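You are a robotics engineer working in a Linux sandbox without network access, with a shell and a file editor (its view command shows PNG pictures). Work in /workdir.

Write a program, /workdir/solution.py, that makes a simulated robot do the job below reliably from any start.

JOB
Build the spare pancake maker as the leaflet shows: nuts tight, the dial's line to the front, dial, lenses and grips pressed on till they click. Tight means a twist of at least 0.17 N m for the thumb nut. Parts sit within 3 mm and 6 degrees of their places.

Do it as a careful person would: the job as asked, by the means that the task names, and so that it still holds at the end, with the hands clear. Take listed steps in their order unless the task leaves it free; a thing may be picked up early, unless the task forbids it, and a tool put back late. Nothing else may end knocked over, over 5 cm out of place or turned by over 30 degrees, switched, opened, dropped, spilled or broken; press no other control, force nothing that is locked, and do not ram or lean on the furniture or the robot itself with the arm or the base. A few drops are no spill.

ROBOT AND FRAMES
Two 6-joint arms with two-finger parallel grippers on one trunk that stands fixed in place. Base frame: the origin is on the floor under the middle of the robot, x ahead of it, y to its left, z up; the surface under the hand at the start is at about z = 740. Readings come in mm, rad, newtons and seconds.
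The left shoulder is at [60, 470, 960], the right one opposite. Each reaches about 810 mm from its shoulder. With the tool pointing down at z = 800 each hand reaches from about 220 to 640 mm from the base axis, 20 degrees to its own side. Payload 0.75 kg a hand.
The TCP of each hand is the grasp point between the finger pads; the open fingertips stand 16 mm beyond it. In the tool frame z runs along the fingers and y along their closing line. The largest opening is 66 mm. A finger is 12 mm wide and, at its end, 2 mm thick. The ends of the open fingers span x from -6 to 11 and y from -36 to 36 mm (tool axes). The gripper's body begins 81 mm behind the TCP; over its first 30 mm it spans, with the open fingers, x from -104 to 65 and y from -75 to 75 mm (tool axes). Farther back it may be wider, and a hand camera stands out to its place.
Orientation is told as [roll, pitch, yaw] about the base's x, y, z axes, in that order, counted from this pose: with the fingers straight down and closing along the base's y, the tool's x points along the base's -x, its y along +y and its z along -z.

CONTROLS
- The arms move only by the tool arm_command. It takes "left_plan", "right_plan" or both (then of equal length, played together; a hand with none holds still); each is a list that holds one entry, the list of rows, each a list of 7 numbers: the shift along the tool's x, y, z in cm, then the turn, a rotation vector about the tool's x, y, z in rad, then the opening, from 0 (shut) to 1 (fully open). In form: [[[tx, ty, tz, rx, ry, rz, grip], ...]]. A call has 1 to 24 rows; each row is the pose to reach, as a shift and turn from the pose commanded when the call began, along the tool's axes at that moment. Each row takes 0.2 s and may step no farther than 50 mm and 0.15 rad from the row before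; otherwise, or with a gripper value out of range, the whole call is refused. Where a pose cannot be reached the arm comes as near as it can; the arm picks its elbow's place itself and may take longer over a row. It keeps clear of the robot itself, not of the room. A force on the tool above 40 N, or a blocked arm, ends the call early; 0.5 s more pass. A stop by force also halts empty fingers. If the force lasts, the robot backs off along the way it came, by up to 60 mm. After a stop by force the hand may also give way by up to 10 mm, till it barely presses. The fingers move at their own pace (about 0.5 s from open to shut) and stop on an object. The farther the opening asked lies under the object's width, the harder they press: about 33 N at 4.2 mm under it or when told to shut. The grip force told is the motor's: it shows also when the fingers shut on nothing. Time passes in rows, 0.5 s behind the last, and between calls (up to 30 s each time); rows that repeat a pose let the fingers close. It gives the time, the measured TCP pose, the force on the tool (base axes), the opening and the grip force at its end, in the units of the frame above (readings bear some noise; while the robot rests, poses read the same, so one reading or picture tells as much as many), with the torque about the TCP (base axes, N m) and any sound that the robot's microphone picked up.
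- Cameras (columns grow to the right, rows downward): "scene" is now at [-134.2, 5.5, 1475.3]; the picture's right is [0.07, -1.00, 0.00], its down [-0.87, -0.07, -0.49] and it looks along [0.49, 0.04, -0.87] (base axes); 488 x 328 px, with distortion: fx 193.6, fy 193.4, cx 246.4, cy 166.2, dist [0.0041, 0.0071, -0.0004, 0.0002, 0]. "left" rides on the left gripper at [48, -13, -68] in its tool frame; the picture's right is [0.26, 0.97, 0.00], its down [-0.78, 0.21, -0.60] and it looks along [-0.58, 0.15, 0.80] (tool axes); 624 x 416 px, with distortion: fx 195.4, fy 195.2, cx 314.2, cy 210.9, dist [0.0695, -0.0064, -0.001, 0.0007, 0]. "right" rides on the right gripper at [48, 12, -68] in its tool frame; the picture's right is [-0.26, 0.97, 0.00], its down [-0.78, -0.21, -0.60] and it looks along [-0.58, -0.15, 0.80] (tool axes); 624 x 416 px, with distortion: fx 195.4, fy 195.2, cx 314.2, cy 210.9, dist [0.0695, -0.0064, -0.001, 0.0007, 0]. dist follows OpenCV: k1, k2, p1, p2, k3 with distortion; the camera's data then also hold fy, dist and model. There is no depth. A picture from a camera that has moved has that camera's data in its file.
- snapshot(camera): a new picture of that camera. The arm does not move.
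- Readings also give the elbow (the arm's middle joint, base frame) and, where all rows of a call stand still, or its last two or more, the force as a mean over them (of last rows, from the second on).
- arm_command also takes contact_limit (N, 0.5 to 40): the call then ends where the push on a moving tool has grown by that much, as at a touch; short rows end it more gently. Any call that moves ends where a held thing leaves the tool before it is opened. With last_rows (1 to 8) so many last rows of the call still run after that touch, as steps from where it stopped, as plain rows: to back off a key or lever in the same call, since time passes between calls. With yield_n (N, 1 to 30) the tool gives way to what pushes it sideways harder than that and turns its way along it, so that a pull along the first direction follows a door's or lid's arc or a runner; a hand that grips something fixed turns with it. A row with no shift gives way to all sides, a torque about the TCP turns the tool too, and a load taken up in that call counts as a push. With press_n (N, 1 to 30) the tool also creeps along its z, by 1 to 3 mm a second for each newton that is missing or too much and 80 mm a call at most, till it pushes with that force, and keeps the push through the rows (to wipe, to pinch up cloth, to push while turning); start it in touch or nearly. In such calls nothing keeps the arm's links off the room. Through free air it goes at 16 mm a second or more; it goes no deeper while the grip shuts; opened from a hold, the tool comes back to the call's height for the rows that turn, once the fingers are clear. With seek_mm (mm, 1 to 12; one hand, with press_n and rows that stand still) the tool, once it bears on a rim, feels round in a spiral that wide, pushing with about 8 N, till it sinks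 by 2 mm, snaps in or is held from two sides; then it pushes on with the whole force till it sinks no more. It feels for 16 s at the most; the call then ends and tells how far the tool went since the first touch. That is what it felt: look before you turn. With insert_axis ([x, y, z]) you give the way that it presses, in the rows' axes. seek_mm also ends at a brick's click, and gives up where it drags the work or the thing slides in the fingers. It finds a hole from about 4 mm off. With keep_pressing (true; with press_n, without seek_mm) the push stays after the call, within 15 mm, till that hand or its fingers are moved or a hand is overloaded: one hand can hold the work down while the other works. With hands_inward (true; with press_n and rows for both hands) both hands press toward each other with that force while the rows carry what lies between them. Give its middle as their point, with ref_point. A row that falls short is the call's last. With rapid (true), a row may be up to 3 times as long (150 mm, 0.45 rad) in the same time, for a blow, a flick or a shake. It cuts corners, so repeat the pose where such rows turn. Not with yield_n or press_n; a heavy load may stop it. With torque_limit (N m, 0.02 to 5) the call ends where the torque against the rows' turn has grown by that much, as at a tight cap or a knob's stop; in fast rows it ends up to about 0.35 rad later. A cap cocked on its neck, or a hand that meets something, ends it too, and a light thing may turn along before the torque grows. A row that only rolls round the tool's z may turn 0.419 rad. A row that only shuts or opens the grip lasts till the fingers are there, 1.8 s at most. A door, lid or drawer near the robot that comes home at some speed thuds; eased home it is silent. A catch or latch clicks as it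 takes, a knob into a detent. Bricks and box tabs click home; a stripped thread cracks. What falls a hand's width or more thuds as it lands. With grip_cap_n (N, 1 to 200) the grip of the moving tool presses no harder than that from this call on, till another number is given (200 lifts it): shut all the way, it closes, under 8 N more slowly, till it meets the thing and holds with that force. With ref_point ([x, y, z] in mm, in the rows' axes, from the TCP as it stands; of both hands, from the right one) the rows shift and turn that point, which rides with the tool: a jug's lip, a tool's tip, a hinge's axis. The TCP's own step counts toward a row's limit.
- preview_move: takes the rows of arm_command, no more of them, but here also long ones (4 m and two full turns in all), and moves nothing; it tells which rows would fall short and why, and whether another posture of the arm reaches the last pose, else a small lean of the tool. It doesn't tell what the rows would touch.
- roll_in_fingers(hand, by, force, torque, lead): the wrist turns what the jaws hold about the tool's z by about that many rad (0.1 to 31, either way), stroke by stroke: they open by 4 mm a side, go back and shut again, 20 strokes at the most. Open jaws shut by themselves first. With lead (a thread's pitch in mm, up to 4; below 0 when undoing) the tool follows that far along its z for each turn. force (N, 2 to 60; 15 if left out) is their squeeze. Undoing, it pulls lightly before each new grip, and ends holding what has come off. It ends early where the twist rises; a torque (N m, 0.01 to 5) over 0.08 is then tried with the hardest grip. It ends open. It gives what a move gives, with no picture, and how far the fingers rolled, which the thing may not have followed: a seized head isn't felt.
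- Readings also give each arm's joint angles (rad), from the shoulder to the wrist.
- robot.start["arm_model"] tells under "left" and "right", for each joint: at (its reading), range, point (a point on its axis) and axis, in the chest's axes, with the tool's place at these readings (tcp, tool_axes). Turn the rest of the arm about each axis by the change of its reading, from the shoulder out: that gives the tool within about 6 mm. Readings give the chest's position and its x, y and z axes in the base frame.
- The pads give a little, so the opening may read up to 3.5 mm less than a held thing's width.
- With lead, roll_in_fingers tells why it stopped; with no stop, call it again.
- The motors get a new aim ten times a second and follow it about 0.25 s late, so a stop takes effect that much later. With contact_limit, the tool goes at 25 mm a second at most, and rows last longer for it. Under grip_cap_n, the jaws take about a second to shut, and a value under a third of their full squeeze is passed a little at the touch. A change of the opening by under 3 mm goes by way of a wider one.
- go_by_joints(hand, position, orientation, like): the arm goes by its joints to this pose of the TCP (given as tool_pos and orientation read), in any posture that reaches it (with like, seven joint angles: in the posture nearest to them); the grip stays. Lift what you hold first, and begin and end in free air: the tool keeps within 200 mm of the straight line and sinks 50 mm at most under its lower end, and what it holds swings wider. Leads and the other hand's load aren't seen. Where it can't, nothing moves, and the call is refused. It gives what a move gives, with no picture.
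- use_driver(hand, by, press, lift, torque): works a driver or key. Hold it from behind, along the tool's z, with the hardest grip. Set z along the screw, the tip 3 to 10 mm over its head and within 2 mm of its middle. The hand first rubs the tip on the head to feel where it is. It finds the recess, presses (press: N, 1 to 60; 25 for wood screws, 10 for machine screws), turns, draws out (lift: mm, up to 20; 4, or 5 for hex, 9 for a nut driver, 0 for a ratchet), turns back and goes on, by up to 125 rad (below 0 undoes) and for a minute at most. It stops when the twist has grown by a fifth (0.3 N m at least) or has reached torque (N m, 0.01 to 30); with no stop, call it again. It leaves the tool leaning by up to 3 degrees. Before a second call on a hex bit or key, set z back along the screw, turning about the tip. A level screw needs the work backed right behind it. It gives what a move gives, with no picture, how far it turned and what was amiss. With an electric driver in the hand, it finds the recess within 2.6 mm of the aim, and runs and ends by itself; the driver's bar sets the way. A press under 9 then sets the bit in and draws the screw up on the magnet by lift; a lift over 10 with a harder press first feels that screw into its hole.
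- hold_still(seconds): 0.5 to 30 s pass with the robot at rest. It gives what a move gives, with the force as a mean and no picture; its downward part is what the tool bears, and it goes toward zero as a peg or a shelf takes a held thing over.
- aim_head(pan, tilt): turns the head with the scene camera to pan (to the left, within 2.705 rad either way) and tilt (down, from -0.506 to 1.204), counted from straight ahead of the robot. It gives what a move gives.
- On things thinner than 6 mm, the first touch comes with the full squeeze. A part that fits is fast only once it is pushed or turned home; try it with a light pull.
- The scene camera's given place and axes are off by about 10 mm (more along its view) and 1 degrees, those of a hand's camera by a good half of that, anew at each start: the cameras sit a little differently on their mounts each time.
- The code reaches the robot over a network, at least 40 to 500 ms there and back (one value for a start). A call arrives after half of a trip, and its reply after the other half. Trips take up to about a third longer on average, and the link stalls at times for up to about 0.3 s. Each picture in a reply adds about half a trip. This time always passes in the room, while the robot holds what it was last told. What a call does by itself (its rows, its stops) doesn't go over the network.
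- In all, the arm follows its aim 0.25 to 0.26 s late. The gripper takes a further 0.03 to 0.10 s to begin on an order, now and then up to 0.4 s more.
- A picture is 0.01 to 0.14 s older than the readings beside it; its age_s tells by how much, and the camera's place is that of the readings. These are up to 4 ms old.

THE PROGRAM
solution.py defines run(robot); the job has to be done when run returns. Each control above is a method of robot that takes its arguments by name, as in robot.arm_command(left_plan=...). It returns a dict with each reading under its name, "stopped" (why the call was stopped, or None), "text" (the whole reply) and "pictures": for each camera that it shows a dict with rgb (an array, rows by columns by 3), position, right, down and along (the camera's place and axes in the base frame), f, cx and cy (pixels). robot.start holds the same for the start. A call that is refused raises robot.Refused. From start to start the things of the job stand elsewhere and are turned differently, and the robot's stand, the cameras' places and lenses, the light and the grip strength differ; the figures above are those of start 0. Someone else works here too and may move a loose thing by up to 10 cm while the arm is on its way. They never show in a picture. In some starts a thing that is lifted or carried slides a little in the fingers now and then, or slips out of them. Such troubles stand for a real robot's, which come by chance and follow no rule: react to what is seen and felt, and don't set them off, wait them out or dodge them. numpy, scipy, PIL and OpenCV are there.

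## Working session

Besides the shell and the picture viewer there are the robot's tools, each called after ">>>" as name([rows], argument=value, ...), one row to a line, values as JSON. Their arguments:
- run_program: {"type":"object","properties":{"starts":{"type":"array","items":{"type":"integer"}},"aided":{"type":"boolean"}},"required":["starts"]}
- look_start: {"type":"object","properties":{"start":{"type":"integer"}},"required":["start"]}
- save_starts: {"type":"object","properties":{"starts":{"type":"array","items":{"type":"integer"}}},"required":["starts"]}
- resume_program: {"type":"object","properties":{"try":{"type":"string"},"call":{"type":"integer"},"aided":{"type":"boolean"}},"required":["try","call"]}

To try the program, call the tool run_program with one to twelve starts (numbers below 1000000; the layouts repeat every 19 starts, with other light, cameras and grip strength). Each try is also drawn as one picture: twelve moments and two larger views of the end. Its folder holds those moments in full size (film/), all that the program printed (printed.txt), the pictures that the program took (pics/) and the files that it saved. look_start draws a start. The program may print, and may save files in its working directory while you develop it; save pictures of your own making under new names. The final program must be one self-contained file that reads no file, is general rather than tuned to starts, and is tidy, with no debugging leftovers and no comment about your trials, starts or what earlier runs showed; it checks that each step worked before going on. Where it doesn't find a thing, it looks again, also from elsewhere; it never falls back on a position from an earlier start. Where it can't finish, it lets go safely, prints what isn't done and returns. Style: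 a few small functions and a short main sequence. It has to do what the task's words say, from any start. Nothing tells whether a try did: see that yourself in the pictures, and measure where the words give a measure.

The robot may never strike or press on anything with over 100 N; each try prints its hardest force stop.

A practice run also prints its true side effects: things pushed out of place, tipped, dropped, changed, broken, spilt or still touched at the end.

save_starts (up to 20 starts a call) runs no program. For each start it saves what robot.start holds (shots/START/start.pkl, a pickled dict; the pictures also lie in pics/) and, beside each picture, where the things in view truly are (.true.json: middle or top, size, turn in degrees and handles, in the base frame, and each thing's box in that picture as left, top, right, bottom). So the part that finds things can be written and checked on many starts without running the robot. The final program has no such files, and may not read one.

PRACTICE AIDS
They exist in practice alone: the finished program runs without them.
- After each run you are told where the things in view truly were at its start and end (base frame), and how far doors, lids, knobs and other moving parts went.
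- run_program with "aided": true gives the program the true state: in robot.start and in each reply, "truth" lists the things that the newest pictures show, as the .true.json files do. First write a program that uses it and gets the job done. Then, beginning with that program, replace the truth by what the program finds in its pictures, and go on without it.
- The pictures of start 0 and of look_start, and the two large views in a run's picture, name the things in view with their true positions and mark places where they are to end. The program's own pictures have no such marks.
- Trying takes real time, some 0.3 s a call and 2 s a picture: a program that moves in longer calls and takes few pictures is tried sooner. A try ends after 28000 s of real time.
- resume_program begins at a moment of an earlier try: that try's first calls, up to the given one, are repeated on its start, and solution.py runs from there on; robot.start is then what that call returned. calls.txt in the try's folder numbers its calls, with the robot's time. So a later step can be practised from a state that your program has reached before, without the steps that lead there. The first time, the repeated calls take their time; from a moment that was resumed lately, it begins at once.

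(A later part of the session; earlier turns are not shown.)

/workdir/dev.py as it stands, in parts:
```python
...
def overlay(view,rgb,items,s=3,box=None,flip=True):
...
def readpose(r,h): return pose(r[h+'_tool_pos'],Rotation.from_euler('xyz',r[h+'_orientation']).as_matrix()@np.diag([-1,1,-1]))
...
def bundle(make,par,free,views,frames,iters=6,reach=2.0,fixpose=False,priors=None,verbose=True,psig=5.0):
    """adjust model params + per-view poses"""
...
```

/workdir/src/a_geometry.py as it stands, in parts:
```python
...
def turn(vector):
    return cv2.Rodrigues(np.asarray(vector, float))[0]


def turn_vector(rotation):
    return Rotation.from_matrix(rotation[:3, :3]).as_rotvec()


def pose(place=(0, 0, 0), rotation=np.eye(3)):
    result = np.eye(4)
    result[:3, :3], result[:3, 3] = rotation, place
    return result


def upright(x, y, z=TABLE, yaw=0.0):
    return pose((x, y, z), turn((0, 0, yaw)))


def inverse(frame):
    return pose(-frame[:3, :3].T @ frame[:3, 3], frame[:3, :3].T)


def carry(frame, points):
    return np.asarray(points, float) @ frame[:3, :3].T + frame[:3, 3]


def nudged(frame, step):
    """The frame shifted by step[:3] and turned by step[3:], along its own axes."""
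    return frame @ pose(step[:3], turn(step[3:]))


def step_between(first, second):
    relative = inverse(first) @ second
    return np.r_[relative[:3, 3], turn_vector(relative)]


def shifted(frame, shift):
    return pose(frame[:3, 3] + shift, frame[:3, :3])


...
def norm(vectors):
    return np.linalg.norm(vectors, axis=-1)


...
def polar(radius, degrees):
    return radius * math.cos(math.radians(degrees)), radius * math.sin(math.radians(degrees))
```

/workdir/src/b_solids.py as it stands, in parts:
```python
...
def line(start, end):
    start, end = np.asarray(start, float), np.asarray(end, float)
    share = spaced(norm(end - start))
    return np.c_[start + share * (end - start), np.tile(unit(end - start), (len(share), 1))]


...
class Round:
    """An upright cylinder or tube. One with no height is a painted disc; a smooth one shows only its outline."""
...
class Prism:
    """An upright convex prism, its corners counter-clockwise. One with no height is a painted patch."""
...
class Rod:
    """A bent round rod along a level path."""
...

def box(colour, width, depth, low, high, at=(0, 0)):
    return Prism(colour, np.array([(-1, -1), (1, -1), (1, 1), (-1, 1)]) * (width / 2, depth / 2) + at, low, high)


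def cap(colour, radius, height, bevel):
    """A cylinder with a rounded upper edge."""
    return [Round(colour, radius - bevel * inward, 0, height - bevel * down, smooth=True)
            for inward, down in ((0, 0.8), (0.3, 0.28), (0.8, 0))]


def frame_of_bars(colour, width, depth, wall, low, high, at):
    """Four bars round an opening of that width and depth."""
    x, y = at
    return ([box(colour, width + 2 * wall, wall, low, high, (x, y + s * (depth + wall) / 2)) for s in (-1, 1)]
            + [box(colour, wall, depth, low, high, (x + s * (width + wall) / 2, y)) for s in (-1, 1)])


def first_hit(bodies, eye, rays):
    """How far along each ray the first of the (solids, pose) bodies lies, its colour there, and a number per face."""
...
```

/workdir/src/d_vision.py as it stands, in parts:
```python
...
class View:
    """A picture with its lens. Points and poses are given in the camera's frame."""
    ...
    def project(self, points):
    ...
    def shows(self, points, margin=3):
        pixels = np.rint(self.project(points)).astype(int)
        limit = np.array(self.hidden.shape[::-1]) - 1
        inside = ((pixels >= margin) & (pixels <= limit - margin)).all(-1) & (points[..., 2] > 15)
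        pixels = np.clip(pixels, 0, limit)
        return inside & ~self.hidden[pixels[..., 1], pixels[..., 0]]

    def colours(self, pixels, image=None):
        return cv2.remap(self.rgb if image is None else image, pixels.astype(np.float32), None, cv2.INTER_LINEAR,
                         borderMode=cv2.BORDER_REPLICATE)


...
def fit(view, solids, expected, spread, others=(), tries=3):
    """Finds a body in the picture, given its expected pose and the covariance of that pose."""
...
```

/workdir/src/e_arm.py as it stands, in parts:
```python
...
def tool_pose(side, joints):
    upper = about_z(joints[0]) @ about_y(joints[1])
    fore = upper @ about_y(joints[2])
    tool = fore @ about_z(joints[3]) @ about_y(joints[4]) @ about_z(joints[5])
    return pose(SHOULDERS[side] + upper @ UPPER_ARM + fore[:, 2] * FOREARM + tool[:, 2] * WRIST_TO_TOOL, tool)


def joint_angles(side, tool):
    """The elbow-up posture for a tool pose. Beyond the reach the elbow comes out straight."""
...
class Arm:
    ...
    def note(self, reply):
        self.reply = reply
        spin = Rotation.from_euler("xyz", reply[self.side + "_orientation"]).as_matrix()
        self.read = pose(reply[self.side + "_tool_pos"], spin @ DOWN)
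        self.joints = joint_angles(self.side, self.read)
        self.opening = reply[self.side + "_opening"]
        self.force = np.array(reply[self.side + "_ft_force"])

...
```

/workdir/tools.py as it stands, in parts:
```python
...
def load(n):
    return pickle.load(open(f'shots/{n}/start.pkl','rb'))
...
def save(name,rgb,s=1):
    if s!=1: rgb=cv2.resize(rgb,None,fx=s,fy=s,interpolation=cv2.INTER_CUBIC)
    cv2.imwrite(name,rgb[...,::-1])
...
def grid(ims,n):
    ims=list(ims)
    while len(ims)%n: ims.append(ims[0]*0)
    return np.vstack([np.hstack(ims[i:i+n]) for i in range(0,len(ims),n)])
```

View /workdir/v/a.png

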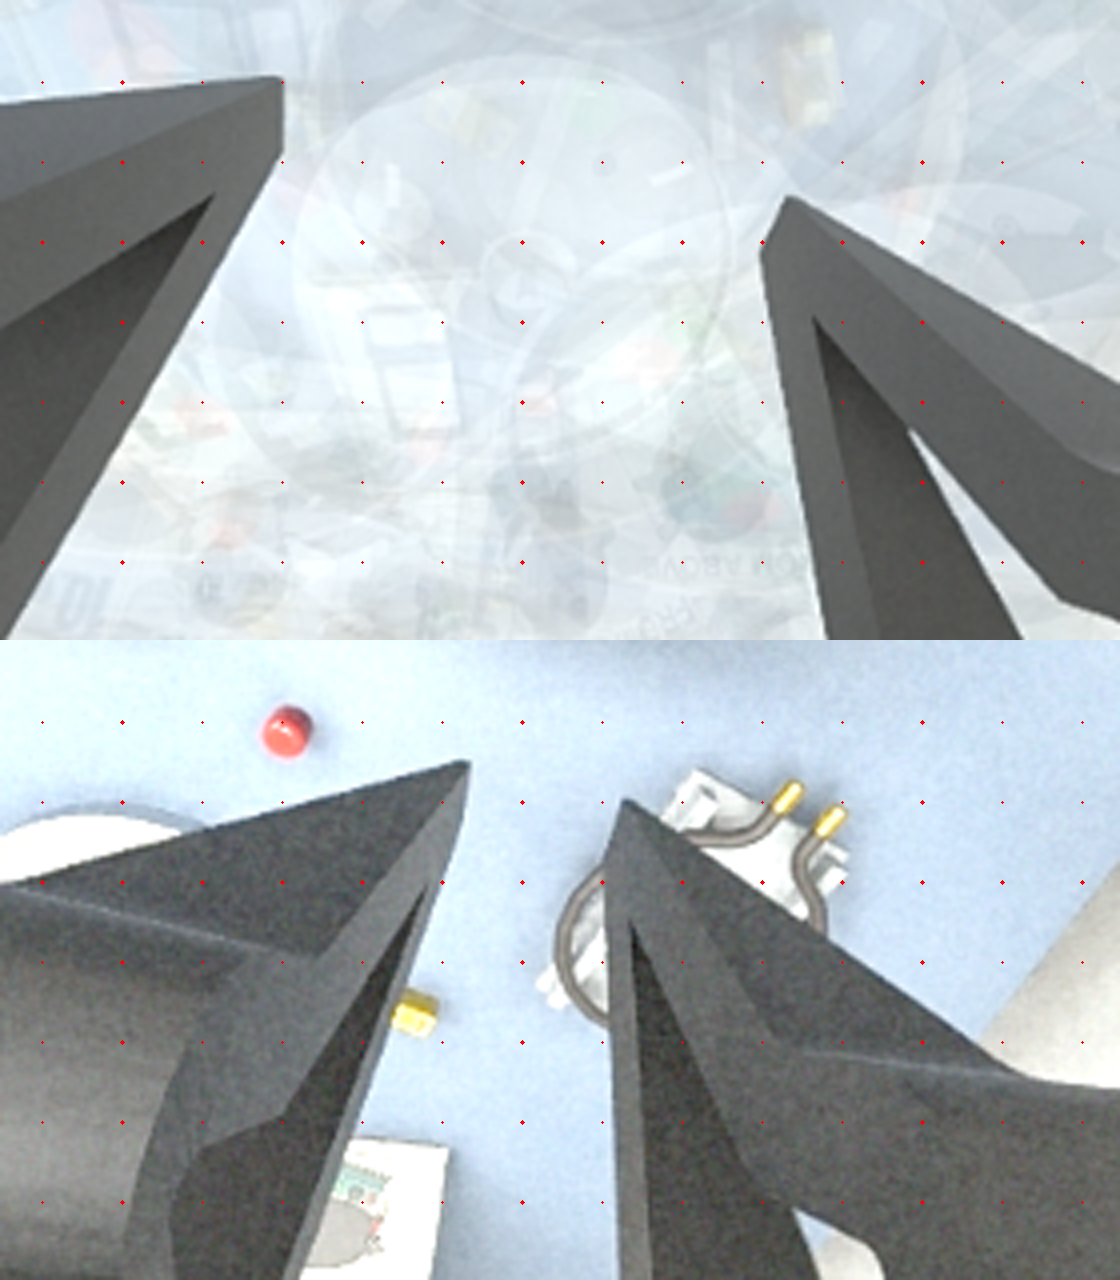

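```bash
cd /workdir; export OMP_NUM_THREADS=1; cat > t8.py <<'EOF'
from dev import *
L=pickle.load(open('runs/009_start0/log.pkl','rb'))
F=[e for e in L if e['tag']=='finger']; v=View(F[0]['pic'])
Ms={}
for h in('left','right'):
    A=[]
    for n in range(19):
        s=load(n); m=inverse(readpose(s,h))@View(s['pictures'][h]).told; A.append(np.r_[m[:3,3],turn_vector(m)])
    print(h,np.mean(A,0).round(4).tolist(),np.std(A,0)); Ms[h]=pose(np.mean(A,0)[:3],turn(np.mean(A,0)[3:]))
M=Ms['left']
obs={'tip+':[(65.9,-1,240.3,158.5),(65.9,1,367,188.5),(19.9,-1,287,170),(19.9,1,325.8,179)],
'tip-':[(65.9,-1,240.3,177.8),(65.9,1,359.8,203.5),(19.9,1,321.3,195)],
'corner':[(19.9,-1,174.5,200.8),(19.9,1,423.3,247.5),(0,-1,213,208),(39.9,-1,122,192)],
'base':[(0,1,298,378),(19.9,1,330,382),(39.9,1,362,386),(65.9,1,402,391),(19.9,-1,208,375)],
'ktop':[(0,-1,185,205),(19.9,-1,125,193),(39.9,-1,50,180)],
'kout':[(0,1,440,262),(39.9,1,535,285),(65.9,1,600,305)],
}
for k,o in obs.items():
    f=lambda p:np.concatenate([v.project(carry(inverse(M),[p[0],s*(w/2+p[1])+p[3],p[2]]))-(a,b) for w,s,a,b in o]+[[(p[3]-Y)*10 if k!='tip+' else p[1]*10]])
    Y=0 if k=='tip+' else Y; s=least_squares(f,[0,0,0,0]); Y=s.x[3] if k=='tip+' else Y; print(k,s.x,s.fun)
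EOF
python t8.py
```

```text
left [47.199, -12.4465, -68.4833, -0.5437, -0.4185, 1.2647] [0.76 0.82 0.45 0.   0.   0.  ]
right [47.1588, 12.4403, -67.3686, -0.4482, -0.5823, 1.7596] [0.97 0.85 0.16 0.   0.   0.  ]
tip+ [ 2.87  0.01 22.98 -4.57] [-0.22 -0.34 -0.19  0.35  0.63 -0.07 -0.22  0.11  0.11]
tip- [-7.59  0.19 23.52 -4.53] [-0.79 -1.05 -0.49  0.44 -0.88  0.23  0.42]
corner [ 11.55  25.05 -26.93  -4.47] [-3.05 -0.84 -1.95  1.88  2.05  0.39  0.51 -1.44  0.95]
base [-27.86   7.6  -49.87  -4.73] [ 1.53  1.84  1.51  0.65  0.34 -0.19 -1.09 -0.7   2.1  -0.57 -1.61]
ktop [ 19.44  26.13 -36.82  -4.57] [ 0.75  0.14 -1.41  0.35  0.65 -0.44  0.  ]
kout [ 24.3   21.12 -45.49  -4.57] [-1.96  4.52  2.56  1.39 -0.55 -6.21  0.  ]
```

```bash
cd /workdir; export OMP_NUM_THREADS=1; python - <<'EOF'
s=open('src/b_solids.py').read()
s=s.replace('''def box(colour''','''class Blade:
    """A fan of triangles round its first corner. Only the edges between the given corners count as its outline."""

    def __init__(self, colour, corners, outline):
        self.colour, self.corners, self.outline = colour, np.array(corners, float), outline

    def edges(self, eye):
        return np.vstack([line(self.corners[a], self.corners[b]) for a, b in self.outline])

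    def enter(self, eye, rays):
        depth = np.full(len(rays), np.inf)
        for b, c in zip(self.corners[1:], self.corners[2:]):
            shares = rays @ np.linalg.inv(np.array([self.corners[0], b, c]) - eye)
            depth = np.minimum(depth, np.where((shares > 0).all(1), 1 / (shares.sum(1) + 1e-12), np.inf))
        return depth, np.ones(len(rays), bool)


def box(colour''',1)
open('src/b_solids.py','w').write(s)
EOF
cat > src/c_parts.py <<'EOF'

# ---------------------------------------------------------------- the parts; x to the right, y to the back, z up

BLUE, CREAM, WHITE, BLACK, DARK = (110, 135, 165), (220, 216, 195), (225, 225, 215), (35, 35, 35), (70, 66, 66)
YELLOW, BROWN, TEAL, RED, GREEN = (190, 155, 25), (110, 70, 55), (50, 120, 120), (190, 35, 25), (35, 135, 55)
GREY, METAL = (150, 150, 150), (np.nan,) * 3
SIDES = (-1, 1)
PINS = [polar(45, angle) for angle in (90, 210, 330)]
STUDS = [polar(108, angle) for angle in (225, 45)]
PEGS = [(-113.4, 0), (113.4, 0)]
PANEL = -126.0


def finger(side, opening):
    """The corners of a finger: its tip's two ends, the foot of its inner edge, and the knuckle."""
    corners = np.array([(5.25, 0, 16), (-5.25, 0, 16), (-25.5, 7.6, -57), (14, 25, -34)])
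    return (corners + (0, opening / 2, 0)) * (1, side, 1)


def ear(degrees, outline):
    corners = [(radius, -half) for radius, half in outline] + [(radius, half) for radius, half in outline[::-1]]
    return Prism(DARK, np.array(corners) @ turn((0, 0, math.radians(degrees)))[:2, :2].T, 0, 4.8)


def element_path():
    half = [(11, -75), (11, -63), (17.1, -55.9)] + [polar(58, angle) for angle in np.linspace(-66.4, 90, 12)]
    return half + [(-x, y) for x, y in half[-2::-1]]


MODELS = {
    "housing": [Round(CREAM, 95, 6.3, 44, bore=90.8), Round(CREAM, 90.8, 6.3, 12),
                box(CREAM, 115, 79, 6.3, 11.6, (0, -119.5)),
                *frame_of_bars(CREAM, 106.8, 54.7, 3.5, 11.6, 16.3, (0, PANEL)),
                *frame_of_bars(BLACK, 35.4, 25.5, 2.9, 11.6, 16.3, (0, PANEL)),
                *frame_of_bars(BLACK, 15.4, 27.5, 2.9, 11.6, 16.3, (-34.1, PANEL)),
                *[Round(CREAM, 14.4, 6.3, 44, at) for at in STUDS], *[Round(METAL, 3, 44, 58, at) for at in STUDS],
                *[Round(METAL, 3.2, 12, 32, at) for at in PINS],
                box(CREAM, 41, 12, 12, 32.4, (0, -81.6)), box(CREAM, 7, 12, 32.4, 42.6, (0, -81.6)),
                *[box(YELLOW, 8, 12, 32.4, 32.4, (11 * s, -81.6)) for s in SIDES]],
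    "fuse": [box(YELLOW, 14, 26, 0, 16), *[box(GREY, 8.5, 4.5, 16, 16, (0, 8.2 * s)) for s in SIDES]],
    "thermostat": [box(BROWN, 34, 24, 0, 22), box(WHITE, 31, 5.4, 22, 22, (0, -8.2)), Round(METAL, 3, 22, 40),
                   *[box(YELLOW, 6.3, 7.5, 14, 15, (9.1 * s, 15.75)) for s in SIDES]],
    "cover": [box(TEAL, 106, 54, 0, 26), Round(BLACK, 4.6, 26, 26),
              *[Round(colour, radius, 26, top, (36 * s, 0)) for s, colour in zip(SIDES, (RED, GREEN))
                for radius, top in ((11, 26), (3.3, 36))],
              *[Round(WHITE, radius, 26, 26, polar(20.6, angle))
                for angle, radius in ((270, 1), (200, 1.45), (130, 2), (60, 2.5))]],
    "green lens": cap(GREEN, 8, 16, 3),
    "red lens": cap(RED, 8, 16, 3),
    "dial": [Round(BLACK, 14, 0, 16), box(WHITE, 3.2, 11.5, 16, 16, (0, -7.5))],
    "shield": [Round(METAL, 72, 0, 9.5, bore=70.5), Round(METAL, 70.5, 0, 1.5), Round(METAL, 11, 1.5, 25),
               *[Round(BLACK, 4.4, 1.5, 1.5, at) for at in PINS]],
    "insulator": [Round(WHITE, 17, 0, 17.5), Round(WHITE, 7.5, 17.5, 27), Round(BLACK, 3.9, 27, 27)],
    "element": [Rod(DARK, 3.9, element_path(), 4), *[Rod(YELLOW, 3.9, [(11 * s, -75), (11 * s, -87)], 4) for s in SIDES]],
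    "plate": [Round(DARK, 95, 0, 9, bore=92), Round(DARK, 92, 0, 5),
              *[ear(angle, ((90, 18.5), (122, 11.8), (125.7, 5))) for angle in (0, 180)],
              *[ear(angle, ((90, 16.6), (116, 11), (121, 4.9))) for angle in (45, 225)],
              *[Round(METAL, 5.2, 4.8, 31, at) for at in PEGS], *[Round(BLUE, 4, 4.8, 4.8, at) for at in STUDS]],
    "nut": [Round(METAL, 12, 3, 14.7), Round(BLACK, 3.2, 14.7, 14.7)],
    "grip": cap(TEAL, 13, 34, 4),
}
EOF
cat >> dev.py <<'EOF'
NAMES={'pancake maker housing':('housing',(0,32)),'thermostat':('thermostat',(0,-3.5)),'heat fuse':('fuse',(0,0)),'control cover':('cover',(0,0)),'heat shield':('shield',(0,0)),'insulator':('insulator',(0,0)),'heating element':('element',(0,12.5)),'hot plate':('plate',(0,0)),'heat dial':('dial',(0,0)),'red lens':('red lens',(0,0)),'green lens':('green lens',(0,0)),'thumb nut':('nut',(0,0)),'handle grip':('grip',(0,0))}
def true_parts(truths):
    out=[]
    for t in truths:
        if t['name'] in NAMES:
            k,off=NAMES[t['name']]; F=upright(*t['centre'][:2],t['foot_top_z'][0],np.radians(t['yaw']))@upright(*off,0)
            if not any(k==a and norm(F[:3,3]-b[:3,3])<3 for a,b in out): out.append((k,F))
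    return out
EOF
cat > t9.py <<'EOF'
from dev import *
MOUNT={'left':pose((47.5,-12.7,-68),turn((-0.5437,-0.4185,1.2655))),'right':pose((47.5,12.7,-68),turn((-0.4478,-0.582,1.760)))}
def make(p):
    S=[]
    for s in SIDES:
        c=(np.array([(p['w'],0,16),(-p['w'],p['ty'],p['tz']),(p['bx'],p['by'],-57),(p['kx'],p['ky'],-34)])+(0,p['o']/2,0))*(1,s,1)
        b=Blade(BLACK,c,[(0,1),(1,2),(0,3)]); S.append(b)
    return S
par=dict(w=5.25,ty=0,tz=16,bx=-25.5,by=7.6,kx=14,ky=25,o=65.9)
V=[];Fs=[];pri=[];H=[];R=[]
for n in range(12):
    L=pickle.load(open(f'runs/009_start{n}/log.pkl','rb'))
    for h in('left','right'):
        E=[e for e in L if e['h']==h and e['tag']=='view']
        pic=dict(E[0]['pic']); pic['rgb']=np.mean([e['pic']['rgb'] for e in E[:5]],0); v=View(pic)
        F=inverse(MOUNT[h]); S=np.diag([4,4,5,.008,.008,.008])**2
        f=fit(v,make(par),F,S,tries=6); V.append(v); Fs.append(f.frame); pri.append((F,S)); H.append(h); R.append(pic['rgb'].astype(np.uint8))
        print(n,h,round(f.quality,2),f.edges,step_between(F,f.frame)*[1,1,1,57,57,57])
par,Fs=bundle(make,par,'w ty tz bx by kx ky'.split(),V,Fs,iters=8,reach=3,priors=pri)
D=np.array([step_between(p[0],F)*[1,1,1,57,57,57] for p,F in zip(pri,Fs)]); print(D[::2].mean(0),D[1::2].mean(0),D.std(0))
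save('v/a.png',grid([overlay(V[k],R[k],[(make(par),Fs[k])],1.5,(400,260,312,270),False) for k in(0,1,6,9)],2))
EOF
python t9.py
```

```text
0 left 0.52 142 [-2.35 -4.29  9.57  0.51 -0.31 -0.24]
0 right 0.54 142 [-1.23 -1.38  7.65 -0.31  0.35  0.01]
1 left 0.52 142 [2.82 0.58 9.   1.3  0.24 0.39]
1 right 0.51 142 [ 1.89  7.    5.4   0.14 -0.1  -0.52]
2 left 0.49 142 [ 4.88  2.97 11.91  0.27  0.34 -0.07]
2 right 0.51 142 [-3.75  2.68  2.63 -0.39 -0.15  0.15]
3 left 0.51 142 [ 2.48 -3.27  3.13  0.22 -0.48  0.01]
3 right 0.51 130 [ 7.14  7.03 -6.59 -0.28 -0.64  0.07]
4 left 0.51 142 [-0.57  1.62 14.4   0.15 -0.81  0.2 ]
4 right 0.54 142 [-0.48 -0.52  5.71 -1.37  0.13 -0.  ]
5 left 0.51 142 [-8.15  1.22  6.66  0.21  0.64  0.13]
5 right 0.55 135 [-3.86 -1.63 -5.07 -0.34 -0.19  0.59]
6 left 0.53 141 [-7.22  0.22  1.45  0.31  0.06 -0.07]
6 right 0.52 142 [-1.02 -3.    7.98 -0.45 -0.12  0.08]
7 left 0.48 133 [ 6.05 -8.37 -4.98 -0.   -0.25  0.16]
7 right 0.52 142 [ 1.72  3.15 10.6  -0.24  0.15  0.05]
8 left 0.47 136 [ 3.98 -4.68 -1.98 -0.04 -0.65  0.43]
8 right 0.63 142 [ 1.94 -6.26  6.25 -0.4  -0.77 -1.43]
9 left 0.51 126 [  4.4    1.24 -11.19   1.42   0.75  -0.4 ]
9 right 0.63 141 [-1.29 -5.9   1.94 -0.69  0.25  0.01]
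10 left 0.49 142 [ 3.33 -1.98  9.61  1.5   0.53 -0.4 ]
10 right 0.52 132 [ 2.52 -0.99 -6.   -0.08 -0.05 -0.22]
11 left 0.51 142 [ 3.61  5.21 15.63  0.33  0.23  0.3 ]
11 right 0.49 134 [ 4.71  5.43 -4.2  -0.11 -0.24  0.09]
w=4.89(0.11) ty=-0.42(0.15) tz=15.03(0.42) bx=-30.66(0.56) by=6.61(0.28) kx=15.01(0.25) ky=21.47(0.67)
q [0.95 0.94 0.95 0.95 0.95 0.97 0.95 0.98 0.95 0.98 0.93 0.79 0.83 0.98 0.98 0.95 0.98 0.94 0.96 0.83 0.95 0.98 0.95 0.98]
[ 2.97 -0.72  0.9   0.09  0.04  0.36] [ 1.89  0.73 -0.32  0.13 -0.03 -0.  ] [4.05 3.89 6.77 0.32 0.35 0.57]
```

View /workdir/v/a.png

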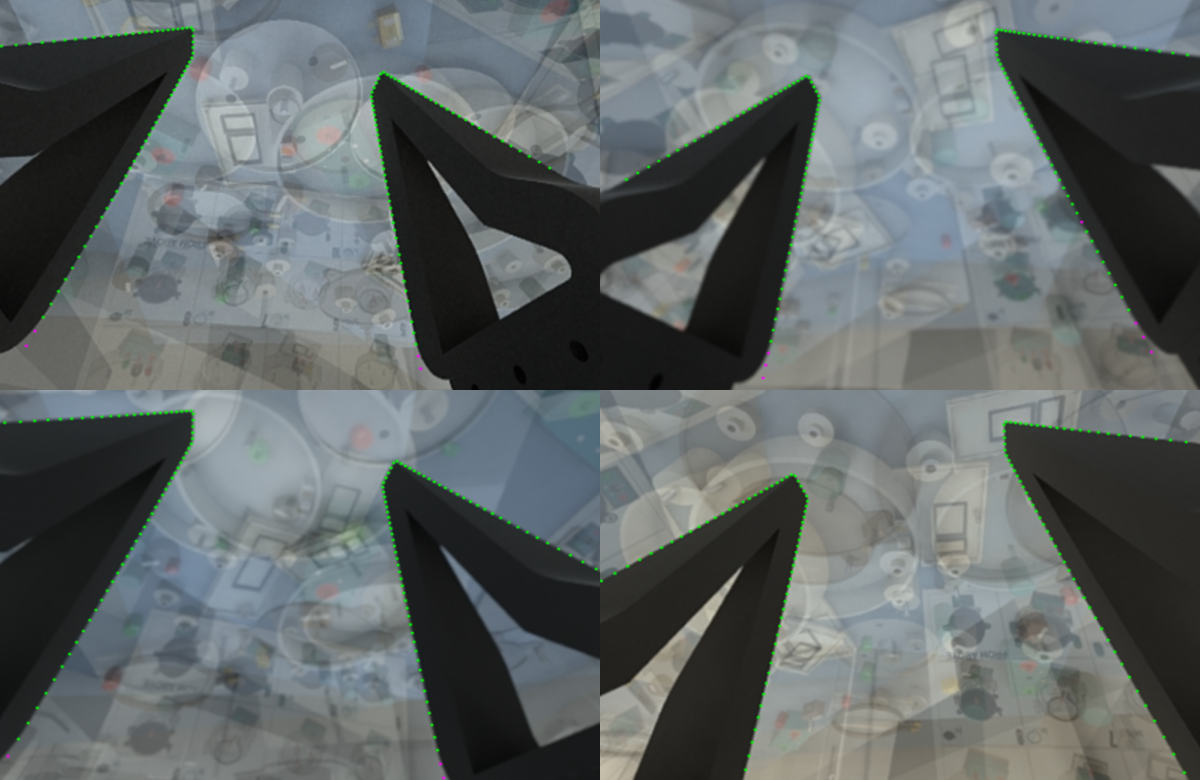

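```bash
cd /workdir; export OMP_NUM_THREADS=1; python - <<'EOF'
s=open('src/b_solids.py').read()
s=s.replace('''def box(colour''','''class Placed:
    """A solid moved to another pose."""

    def __init__(self, solid, frame):
        self.solid, self.frame, self.back = solid, frame, inverse(frame)

    def edges(self, eye):
        edges = self.solid.edges(carry(self.back, eye))
        return np.c_[carry(self.frame, edges[:, :3]), edges[:, 3:] @ self.frame[:3, :3].T]

    def enter(self, eye, rays):
        return self.solid.enter(carry(self.back, eye), rays @ self.frame[:3, :3])

    @property
    def colour(self):
        return self.solid.colour


def box(colour''',1)
open('src/b_solids.py','w').write(s)
s=open('src/c_parts.py').read()
a=s.index('def finger'); b=s.index('def ear')
s=s[:a]+'''WEDGE = [(7.4, 0, 16), (-2.4, -0.4, 15), (-28.2, 6.6, -57), (17.5, 21.5, -34)]
KNUCKLE = [(x, y, z) for y in (3, 24) for x, z in ((17.5, -34), (25, -43), (29, -54), (27, -66), (-26, -57), (-26, -85))]


def on_finger(points, side, opening):
    return (np.array(points) + (0, opening / 2, 0)) * (1, side, 1)


'''+s[b:]
s=s.replace('''MODELS = {
''','''MODELS = {
    "fingers": [Blade(BLACK, on_finger(WEDGE, s, 65.9), ((0, 1), (1, 2), (0, 3))) for s in SIDES],
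''')
open('src/c_parts.py','w').write(s)
EOF
cat > src/f_world.py <<'EOF'

# ---------------------------------------------------------------- what is known: one Kalman filter over arms and parts

ON_TABLE = np.array([1, 1, 0.01, 0.0001, 0.0001, 0])


class Belief:
    """One Gaussian over the small errors of several estimates."""

    def __init__(self):
        self.covariance, self.estimates = np.zeros((0, 0)), []

    def add(self, value, sigmas):
        estimate = Estimate(value, np.arange(6) + len(self.covariance))
        self.estimates.append(estimate)
        self.covariance = np.pad(self.covariance, (0, 6))
        self.blur(estimate, sigmas)
        return estimate

    def blur(self, estimate, sigmas, keep=1.0):
        """Keeps a share of what is known about an estimate and adds new doubt."""
        self.covariance[estimate.slots] *= keep
        self.covariance[:, estimate.slots] *= keep
        self.covariance[estimate.slots, estimate.slots] += np.square(sigmas)

    def predict(self, function, estimates):
        """A pose that depends on some estimates, and its covariance with all errors and with itself."""
        expected, slopes = function(), np.zeros((6, len(self.covariance)))
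        for estimate in estimates:
            value = estimate.value
            for slot, step in zip(estimate.slots, 1e-4 * np.eye(6)):
                estimate.move(step)
                slopes[:, slot] = step_between(expected, function()) / 1e-4
                estimate.value = value
        cross = self.covariance @ slopes.T
        return expected, cross, slopes @ cross + np.diag([1e-4] * 3 + [1e-8] * 3)

    def learn(self, prediction, found):
        expected, cross, spread = prediction
        gain = cross @ np.linalg.inv(spread)
        correction = gain @ step_between(expected, found.frame)
        for estimate in self.estimates:
            estimate.move(correction[estimate.slots])
        left = np.linalg.inv(np.linalg.inv(spread) + found.information)
        self.covariance -= gain @ (spread - left) @ gain.T


@dataclass(eq=False)
class Estimate:
    """A pose, or six numbers."""
    value: np.ndarray
    slots: np.ndarray

    def move(self, step):
        self.value = nudged(self.value, step) if self.value.ndim == 2 else self.value + step


def finger_mask(view, mount, opening):
    mask = np.zeros(view.hidden.shape, np.uint8)
    for side, points in itertools.product(SIDES, (WEDGE + KNUCKLE[:1], KNUCKLE)):
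        pixels = view.project(carry(inverse(mount), on_finger(points, side, opening)))
        cv2.fillConvexPoly(mask, cv2.convexHull(np.rint(pixels).astype(np.int32)), 1)
    return cv2.dilate(mask, np.ones((7, 7), np.uint8)) > 0
EOF
cat > t10.py <<'EOF'
from dev import *
import time
MOUNT={'left':pose((47.5,-12.7,-68),turn((-0.5437,-0.4185,1.2655))),'right':pose((47.5,12.7,-68),turn((-0.4478,-0.582,1.760)))}
OUT=[]; ims=[]
for n in range(12):
    L=pickle.load(open(f'runs/009_start{n}/log.pkl','rb')); t0=time.time()
    for h in('left','right'):
        E=[e for e in L if e['h']==h and e['tag']=='view']
        B=Belief(); off=B.add(np.zeros(6),[.04]*6); mount=B.add(MOUNT[h],[4,4,7,.007,.007,.007]); loc=B.add(np.eye(4),[0]*6)
        pic=dict(E[0]['pic']); pic['rgb']=np.mean([e['pic']['rgb'] for e in E[:5]],0); v=View(pic)
        p=B.predict(lambda:inverse(mount.value),[mount]); f=fit(v,MODELS['fingers'],p[0],p[2],tries=6); B.learn(p,f); fq=f.quality
        mask=finger_mask(v,mount.value,65.9)
        if n in(0,4) :
            for e in [e for e in L if e['h']==h and e['tag']=='finger'][::(1 if h=='left' else 3)]:
                m=finger_mask(v,mount.value,e['read'][h+'_opening']); im=e['pic']['rgb'].copy(); im[m,0]=np.minimum(im[m,0].astype(int)+90,255); ims.append(im[::2,::2])
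        parts=[(k,B.add(F,[.4,.4,.2,.002,.002,.006])) for k,F in true_parts(sum([e['truth'] for e in E[:8]],[]))]
        parts.sort(key=lambda p:['housing','plate','cover','shield','element','insulator','thermostat','dial','grip','fuse','nut','red lens','green lens'].index(p[0]))
        rec=[]
        for e in E:
            v=View(e['pic'],mask); q=joint_angles(h,v.told@inverse(MOUNT[h]))
            loc.value=np.eye(4); B.blur(loc,[3,3,3,.012,.012,.012],0)
            cam=lambda:tool_pose(h,q+off.value)@loc.value@mount.value
            info=np.zeros((6,6)); Q=[]
            for k,P in parts:
                F=inverse(cam())@P.value
                if k in('nut','red lens','green lens','grip','element') or not (v.shows(F[:3,3],10) or k=='housing'): continue
                p=B.predict(lambda:inverse(cam())@P.value,[off,mount,loc,P]); f=fit(v,MODELS[k],p[0],p[2],tries=6 if not rec else 2)
                if f.quality>0.5 and f.edges>25: B.learn(p,f); Q.append(k[:3])
            _,_,S=B.predict(cam,[off,mount,loc])
            rec.append(dict(q=q,T=cam()@inverse(mount.value),S=B.predict(lambda:cam()@inverse(mount.value),[off,loc])[2],n=len(Q),lag=joint_angles(h,e['aim'])-q,F=e['read'][h+'_ft_force']))
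        OUT.append(dict(n=n,h=h,rec=rec,off=off.value,mount=mount.value))
        print(n,h,round(fq,2),np.degrees(off.value).round(1),step_between(MOUNT[h],mount.value)*[1,1,1,57,57,57],[r['n'] for r in rec],round(time.time()-t0,1),flush=True)
pickle.dump(OUT,open('cams.pkl','wb')); save('v/a.png',grid(ims,4))
EOF
python t10.py
```

```text
0 left 0.95 [-1.   0.6 -0.8  2.7  0.7 -0.7] [ 5.59  3.1  -8.5   0.23  0.01  0.53] [8, 6, 5, 6, 4, 4, 1, 4, 2, 2, 4, 4, 1, 3, 1] 4.5
0 right 0.94 [ 0.6 -1.3  1.9 -0.8 -2.5 -1.4] [ 0.24  0.85 -7.85 -0.49  0.04  0.01] [4, 5, 8, 5, 1, 2, 2, 3, 3, 3, 1, 6, 3, 4, 2] 9.3
1 left 0.95 [ 0.8  0.  -0.1 -2.2  0.5  2. ] [-1.94  2.71  1.57  0.06  0.09 -0.59] [6, 5, 5, 6, 3, 4, 4, 6, 5, 1, 0, 3, 4, 4, 9] 5.0
1 right 0.94 [ 1.1 -0.3  0.6 -2.7 -0.7 -0.5] [-6.9   4.33 -3.17 -0.   -0.05  0.55] [6, 8, 6, 5, 4, 5, 0, 4, 7, 5, 2, 7, 3, 3, 2] 9.5
2 left 0.94 [ 0.6 -1.3  2.1 -3.  -3.1  0.2] [-4.86  3.82  1.1  -0.8   0.37 -0.28] [7, 6, 5, 6, 3, 4, 4, 3, 2, 4, 4, 3, 6, 3, 0] 5.1
2 right 0.97 [-0.4 -1.4  1.9  2.3 -2.7  0.6] [-3.58 -3.06 -1.81  0.25 -0.2  -0.19] [6, 5, 7, 4, 3, 2, 4, 1, 3, 2, 1, 1, 3, 2, 5] 8.6
3 left 0.95 [ 1.9 -0.5  0.6 -4.7 -0.3  0.4] [ 2.11  2.84 -1.46  0.18  0.59  0.09] [5, 4, 3, 3, 3, 2, 2, 1, 3, 3, 1, 4, 3, 3, 4] 4.8
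3 right 0.98 [ 1.1  0.5 -0.8 -3.5  0.7 -0.8] [-4.58  1.62  9.32  0.27 -0.57 -0.25] [4, 6, 6, 5, 2, 2, 5, 1, 4, 5, 6, 0, 0, 0, 2] 8.4
4 left 0.94 [-0.6 -0.7  1.1  1.5 -1.1 -2. ] [ -0.97   6.84 -12.52   0.7    0.34   0.  ] [7, 7, 6, 3, 4, 4, 2, 3, 1, 1, 6, 4, 5, 8, 6] 5.0
4 right 0.98 [ 0.1  0.2 -0.6 -0.4  1.3 -3.2] [ 1.36 -1.4   3.07  0.34 -0.07  0.27] [6, 6, 6, 4, 3, 3, 5, 1, 8, 5, 5, 2, 2, 9, 4] 9.7
5 left 0.93 [-1.1  0.7 -0.6  3.8  1.2 -0.4] [-0.4  -6.2  -7.46 -0.62  0.63 -0.7 ] [7, 5, 4, 5, 3, 3, 3, 2, 2, 4, 3, 2, 3, 3, 3] 4.6
5 right 0.98 [-0.5 -0.5  0.4  1.2  0.2 -4.5] [ 2.23 -6.55 -3.66  0.41 -0.46  0.25] [7, 6, 5, 4, 4, 5, 2, 8, 3, 5, 3, 4, 4, 3, 4] 8.9
6 left 0.95 [ 0.4 -0.3  0.6 -1.2 -0.4 -1.4] [  0.24  -5.3  -10.28   0.22   0.52  -0.57] [8, 5, 5, 5, 4, 3, 4, 5, 5, 5, 1, 3, 4, 5, 1] 4.6
6 right 0.97 [-0.1 -0.3  0.   0.6  0.5 -2.5] [ 2.85 -1.02 -0.21  0.03  0.04  0.3 ] [5, 7, 6, 5, 2, 5, 3, 7, 3, 1, 2, 2, 4, 2, 5] 8.8
7 left 0.98 [ 0.6  0.7 -1.3  0.2  2.9  2.3] [ 5.71  0.84  9.35 -0.04  0.39 -0.39] [6, 6, 4, 6, 3, 3, 4, 0, 4, 3, 1, 3, 4, 5, 3] 4.0
7 right 0.95 [-0.2 -1.3  1.8  1.4 -2.2 -0.3] [-3.64  5.98 -8.03 -0.36  0.18 -0.04] [6, 7, 7, 3, 2, 3, 3, 8, 2, 3, 5, 2, 3, 6, 6] 8.7
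8 left 0.98 [ 0.6 -0.5  0.7 -2.2 -0.9 -0.3] [ 2.64 -0.02  8.51  0.44  0.45 -0.62] [7, 4, 3, 5, 4, 2, 6, 6, 0, 3, 5, 3, 5, 0, 4] 4.4
8 right 0.94 [ 1.1  0.   0.  -3.5 -0.2  3.8] [ 4.28  3.37 -5.48  0.83  0.36  0.97] [5, 7, 7, 3, 3, 2, 5, 3, 2, 2, 0, 3, 1, 3, 1] 7.8
9 left 0.97 [-0.7 -1.   1.9  0.6 -2.8 -2.5] [-3.69 -6.49 14.39 -0.34  0.6  -0.56] [7, 6, 6, 4, 4, 2, 4, 4, 5, 5, 2, 3, 5, 1, 3] 5.2
9 right 0.96 [ 0.2 -0.3  0.3 -0.6  0.2  1.4] [ 5.9  -1.75 -8.95 -0.05  0.12  0.54] [7, 5, 6, 4, 3, 3, 2, 1, 1, 1, 4, 3, 4, 2, 2] 9.1
10 left 0.95 [-1.  -0.4  0.9  1.9 -0.9  3.5] [-0.01  5.25 -1.25 -0.16  0.32 -0.45] [6, 6, 6, 5, 4, 3, 4, 3, 4, 6, 5, 2, 4, 3, 4] 4.9
10 right 0.98 [-0.6  1.1 -2.   0.5  3.3  1.1] [ 1.9  -4.13  6.94  0.02 -0.36  0.45] [7, 8, 5, 5, 2, 3, 4, 7, 1, 1, 2, 2, 2, 4, 4] 9.0
11 left 0.95 [-0.5  0.5 -0.4  1.9  1.2  1.9] [-6.17  5.58 -4.37 -0.48  0.14 -0.61] [7, 5, 6, 5, 4, 3, 5, 8, 0, 7, 1, 5, 4, 2, 3] 3.9
11 right 0.98 [ 0.6 -0.2 -0.1 -1.   0.1  1. ] [-4.25 -0.08  7.72  0.09  0.08  0.13] [5, 7, 7, 4, 3, 3, 4, 5, 3, 1, 4, 4, 8, 1, 4] 8.1
```

View /workdir/v/a.png

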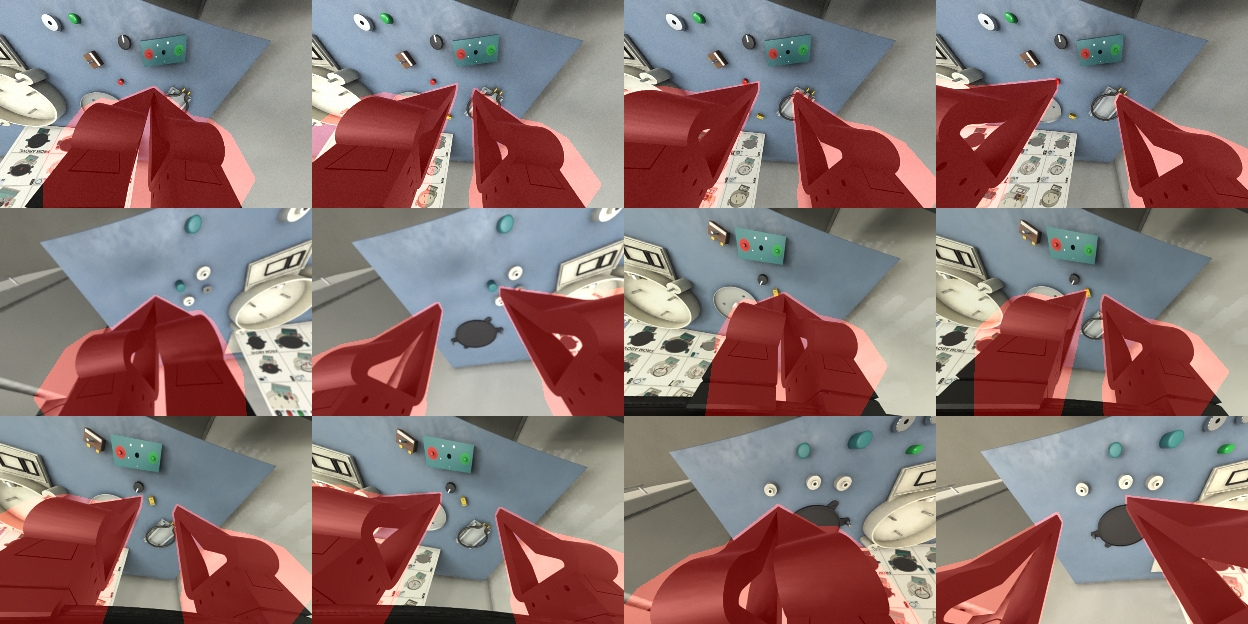

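```bash
cd /workdir; export OMP_NUM_THREADS=1; cat > t11.py <<'EOF'
from dev import *
OUT=pickle.load(open('cams.pkl','rb'))
def lever(q): return np.array([(300*np.sin(q[1])+60*np.cos(q[1])+300*np.sin(q[1]+q[2]))/500,np.sin(q[1]+q[2]),np.sin(q[1]+q[2]+q[4])])
def model(name,x,r):
    d=x[:6].copy()
    if 'g' in name: d[[1,2,4]]+=x[6:9]*lever(r['q'])
    if 'b' in name: d+=x[9:15]*np.tanh((r['lag']-np.array([0,-.012,-.002,0,0,0]))/0.005)
    if 's' in name: d+=x[15:21]*(r['q']-[0,.4,1.5,0,1.1,0])*[1,1,1,0,1,1]
    T=tool_pose(r['h'],r['q']+d)
    if 't' in name: T=shifted(T,x[21:24])
    if 'm' in name: T=T@pose(x[24:27],turn(x[27:30]))
    return T
sig=np.r_[[.04]*6,[.02]*3,[.005]*6,[.02]*6,[4]*3,[2]*3,[.006]*3]
for name in('','m','gm','gmb','gms','gmt','gmbst'):
    R=[];X=[]
    for o in OUT:
        rec=[dict(r,h=o['h']) for r in o['rec'] if r['n']>=2 and np.sqrt(np.diag(r['S']))[3:].max()<0.005]
        W=[np.linalg.cholesky(np.linalg.inv(r['S']+np.diag([.5,.5,.5,.002,.002,.002])**2)).T for r in rec]
        f=lambda x:np.concatenate([w@step_between(r['T'],model(name,x,r)) for r,w in zip(rec,W)]+[x/sig])
        s=least_squares(f,np.zeros(30),x_scale=sig); X.append(s.x)
        for r in rec:
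            T=model(name,s.x,r); a=np.cos(r['q'][0]),np.sin(r['q'][0]); Rr=np.array([[a[0],a[1],0],[-a[1],a[0],0],[0,0,1]])
            R.append(np.r_[Rr@(r['T'][:3,3]-T[:3,3]),57.3*Rr@turn_vector(r['T'][:3,:3]@T[:3,:3].T)])
    X=np.array(X); print(name,len(R),'rms',np.std(R,0),'max',np.abs(R).max(0))
    if name=='gmbst' or name=='gm':
        for nm,sl,k in(('off',slice(0,6),1000),('g',slice(6,9),1000),('b',slice(9,15),1000),('s',slice(15,21),1000),('t',slice(21,24),1),('m',slice(24,27),1),('mr',slice(27,30),1000)): print('  ',nm,X[:,sl].mean(0)*k,X[:,sl].std(0)*k)
EOF
python t11.py
```

```text
 289 rms [1.54 1.66 0.95 0.2  0.24 0.09] max [5.47 5.3  2.84 0.74 0.85 0.36]
m 289 rms [1.11 0.95 0.88 0.18 0.21 0.09] max [3.93 3.99 2.89 0.57 0.78 0.34]
gm 289 rms [0.92 0.95 0.86 0.18 0.21 0.09] max [3.62 3.82 3.11 0.59 0.73 0.34]
   off [ 2.13 -4.55  1.25 -5.59 -2.15 -1.58] [14.37 18.51 13.14 39.49 28.82 35.51]
   g [0.28 3.36 2.5 ] [ 5.75 13.69  7.38]
   b [ 0.  0.  0. -0. -0.  0.] [0. 0. 0. 0. 0. 0.]
   s [ 0.  0. -0. -0. -0. -0.] [0. 0. 0. 0. 0. 0.]
   t [-0.  0.  0.] [0. 0. 0.]
   m [1.5  0.26 0.14] [0.57 0.74 1.72]
   mr [ 0.1  -0.42 -0.04] [1.7  1.82 0.8 ]
gmb 289 rms [0.85 0.85 0.81 0.18 0.21 0.09] max [3.41 3.55 3.07 0.62 0.8  0.35]
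gms 289 rms [0.69 0.59 0.81 0.18 0.19 0.12] max [2.76 1.74 2.77 0.58 0.72 0.38]
gmt 289 rms [0.43 0.41 0.78 0.17 0.18 0.08] max [1.34 1.39 2.81 0.57 0.7  0.34]
gmbst 289 rms [0.4  0.38 0.7  0.16 0.17 0.08] max [1.4  1.36 2.58 0.52 0.67 0.33]
   off [ 1.17 -1.46 -0.07 -5.28  0.87 -2.36] [12.96  7.46  9.78 39.22 21.79 34.32]
   g [ 0.39 -2.24  0.93] [7.31 6.17 5.14]
   b [-0.31 -0.25 -0.05 -1.11 -0.05 -0.24] [0.58 0.63 0.77 1.88 1.07 0.94]
   s [-0.07 -0.15  0.04  0.    0.22  0.3 ] [2.12 3.56 4.09 0.   4.84 0.58]
   t [-1.22  0.28 -0.72] [4.26 1.91 1.64]
   m [ 1.45  0.14 -0.21] [0.34 0.29 0.88]
   mr [ 0.15 -0.3  -0.05] [1.71 1.81 0.77]
```

```bash
cd /workdir; export OMP_NUM_THREADS=1; python - <<'EOF'
s=open('src/c_parts.py').read()
s=s.replace("WEDGE = [(7.4, 0, 16), (-2.4, -0.4, 15), (-28.2, 6.6, -57), (17.5, 21.5, -34)]","WEDGE = [(5.95, 0, 16), (-3.85, -0.4, 15), (-29.65, 6.6, -57), (16.05, 21.5, -34)]")
s=s.replace("((17.5, -34), (25, -43), (29, -54), (27, -66), (-26, -57), (-26, -85))","((16, -34), (23.5, -43), (27.5, -54), (26, -66), (-27, -57), (-27, -85))")
open('src/c_parts.py','w').write(s)
s=open('src/f_world.py').read()
s=s.replace("    for side, points in itertools.product(SIDES, (WEDGE + KNUCKLE[:1]","    mask[-80:] = 1\n    for side, points in itertools.product(SIDES, (WEDGE + KNUCKLE[:1]")
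open('src/f_world.py','w').write(s)
EOF
cat > t12.py <<'EOF'
from dev import *
OUT=pickle.load(open('cams.pkl','rb')); ST={}; TC=[]; ims=[]
for o in OUT:
    n,h=o['n'],o['h']; L=pickle.load(open(f'runs/009_start{n}/log.pkl','rb')); E=[e for e in L if e['h']==h and e['tag']=='view']
    if n==0 and h=='left': print([t for e in L for t in e['truth'] if t['name']=='element rest'][:1], {t['name'] for e in L for t in e['truth']})
    parts=true_parts(sum([e['truth'] for e in E[:8]],[]))
    for i,(e,r) in enumerate(list(zip(E,o['rec']))[:6]):
        v=View(e['pic']); v.hidden=finger_mask(v,pose((-1.45,0,0))@o['mount'],65.9); C=r['T']@o['mount']
        X,Y=np.meshgrid(np.arange(260,650,8),np.arange(-480,480,8)); P=carry(inverse(C),np.stack([X,Y,0*X+740],-1)); ok=v.shows(P); tab=np.median(v.colours(v.project(P))[ok],0); TC.append(tab)
        if i<3 and n in(3,9): 
            X,Y=np.meshgrid(np.arange(760,180,-2),np.arange(600,-600,-2),indexing='ij'); P=carry(inverse(C),np.stack([X,Y,0*X+750],-1)); ims.append((v.colours(v.project(P))*v.shows(P)[...,None]).astype(np.uint8))
        for k,F in parts:
            G=inverse(C)@F
            if not v.shows(G[:3,3],15): continue
            R={'housing':95,'plate':90,'shield':70,'cover':50,'element':60}.get(k,15)
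            pts=carry(G,np.random.default_rng(0).uniform(-1,1,(300,3))*(R,R,5)+(0,0,10)); pts=pts[v.shows(pts)]
            d,c,f=first_hit([(MODELS[k],G)],np.zeros(3),pts); m=np.isfinite(d)
            if m.sum()>10: ST.setdefault(k,[]).append(np.median(np.log((v.colours(v.project(pts[m])[None])[0]+4)/(tab+4)),0))
print(np.percentile(TC,[0,50,100],axis=0))
for k,a in ST.items():
    a=np.array(a); f=np.c_[a.mean(1),a[:,0]-a[:,2],a[:,1]-(a[:,0]+a[:,2])/2]; print('%-11s'%k,len(a),np.percentile(f,[3,50,97],axis=0).T)if 0 else print('%-11s'%k,len(a),*np.percentile(f,[3,50,97],axis=0).T)
save('v/a.png',grid(ims[:4]+ims[6:10],2))
EOF
python t12.py
```

```text
[{'name': 'element rest', 'centre': [479.0, 436.0, 750.0], 'size': [84.0, 136.0, 20.0], 'yaw': -107.0, 'tilt': 0, 'foot_top_z': [740.0, 760.0]}] {'red lens', 'handle grip', 'control cover', 'heat shield', 'thumb nut', 'pancake maker housing', 'thermostat', 'hot plate', 'green lens', 'heat dial', 'leaflet', 'element rest', 'heat fuse', 'insulator', 'heating element'}
[[ 85.18  93.13 104.24]
 [125.96 140.95 152.88]
 [164.53 176.68 204.86]]
housing     69 [0.18 0.29 0.44] [0.23 0.33 0.37] [0.01 0.03 0.04]
thermostat  66 [-1.12 -0.57 -0.15] [0.5  0.71 0.87] [-0.08 -0.03  0.03]
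cover       43 [-0.7  -0.32 -0.14] [-0.54 -0.35 -0.18] [0.17 0.29 0.36]
shield      60 [-0.06  0.1   0.55] [0.1  0.22 0.27] [-0.02  0.    0.02]
insulator   211 [-0.34  0.29  0.5 ] [0.14 0.28 0.35] [-0.01  0.02  0.03]
element     21 [-1.01 -0.78 -0.41] [0.24 0.29 0.34] [-0.03  0.01  0.03]
dial        63 [-1.04 -0.8  -0.43] [0.1  0.2  0.27] [-0.04 -0.01  0.  ]
red lens    70 [-0.93 -0.56 -0.16] [0.55 1.16 1.54] [-0.55 -0.43 -0.23]
green lens  76 [-1.03 -0.52 -0.23] [-0.25 -0.11 -0.01] [0.29 0.57 0.8 ]
nut         147 [-0.45 -0.03  0.6 ] [-0.02  0.18  0.26] [-0.03 -0.    0.02]
grip        119 [-1.17 -0.88 -0.22] [-0.53 -0.42 -0.21] [0.15 0.23 0.29]
fuse        57 [-0.57 -0.1   0.11] [0.66 1.05 1.36] [0.14 0.28 0.4 ]
plate       40 [-0.76 -0.66 -0.4 ] [0.2  0.25 0.29] [-0.03 -0.02 -0.  ]
```

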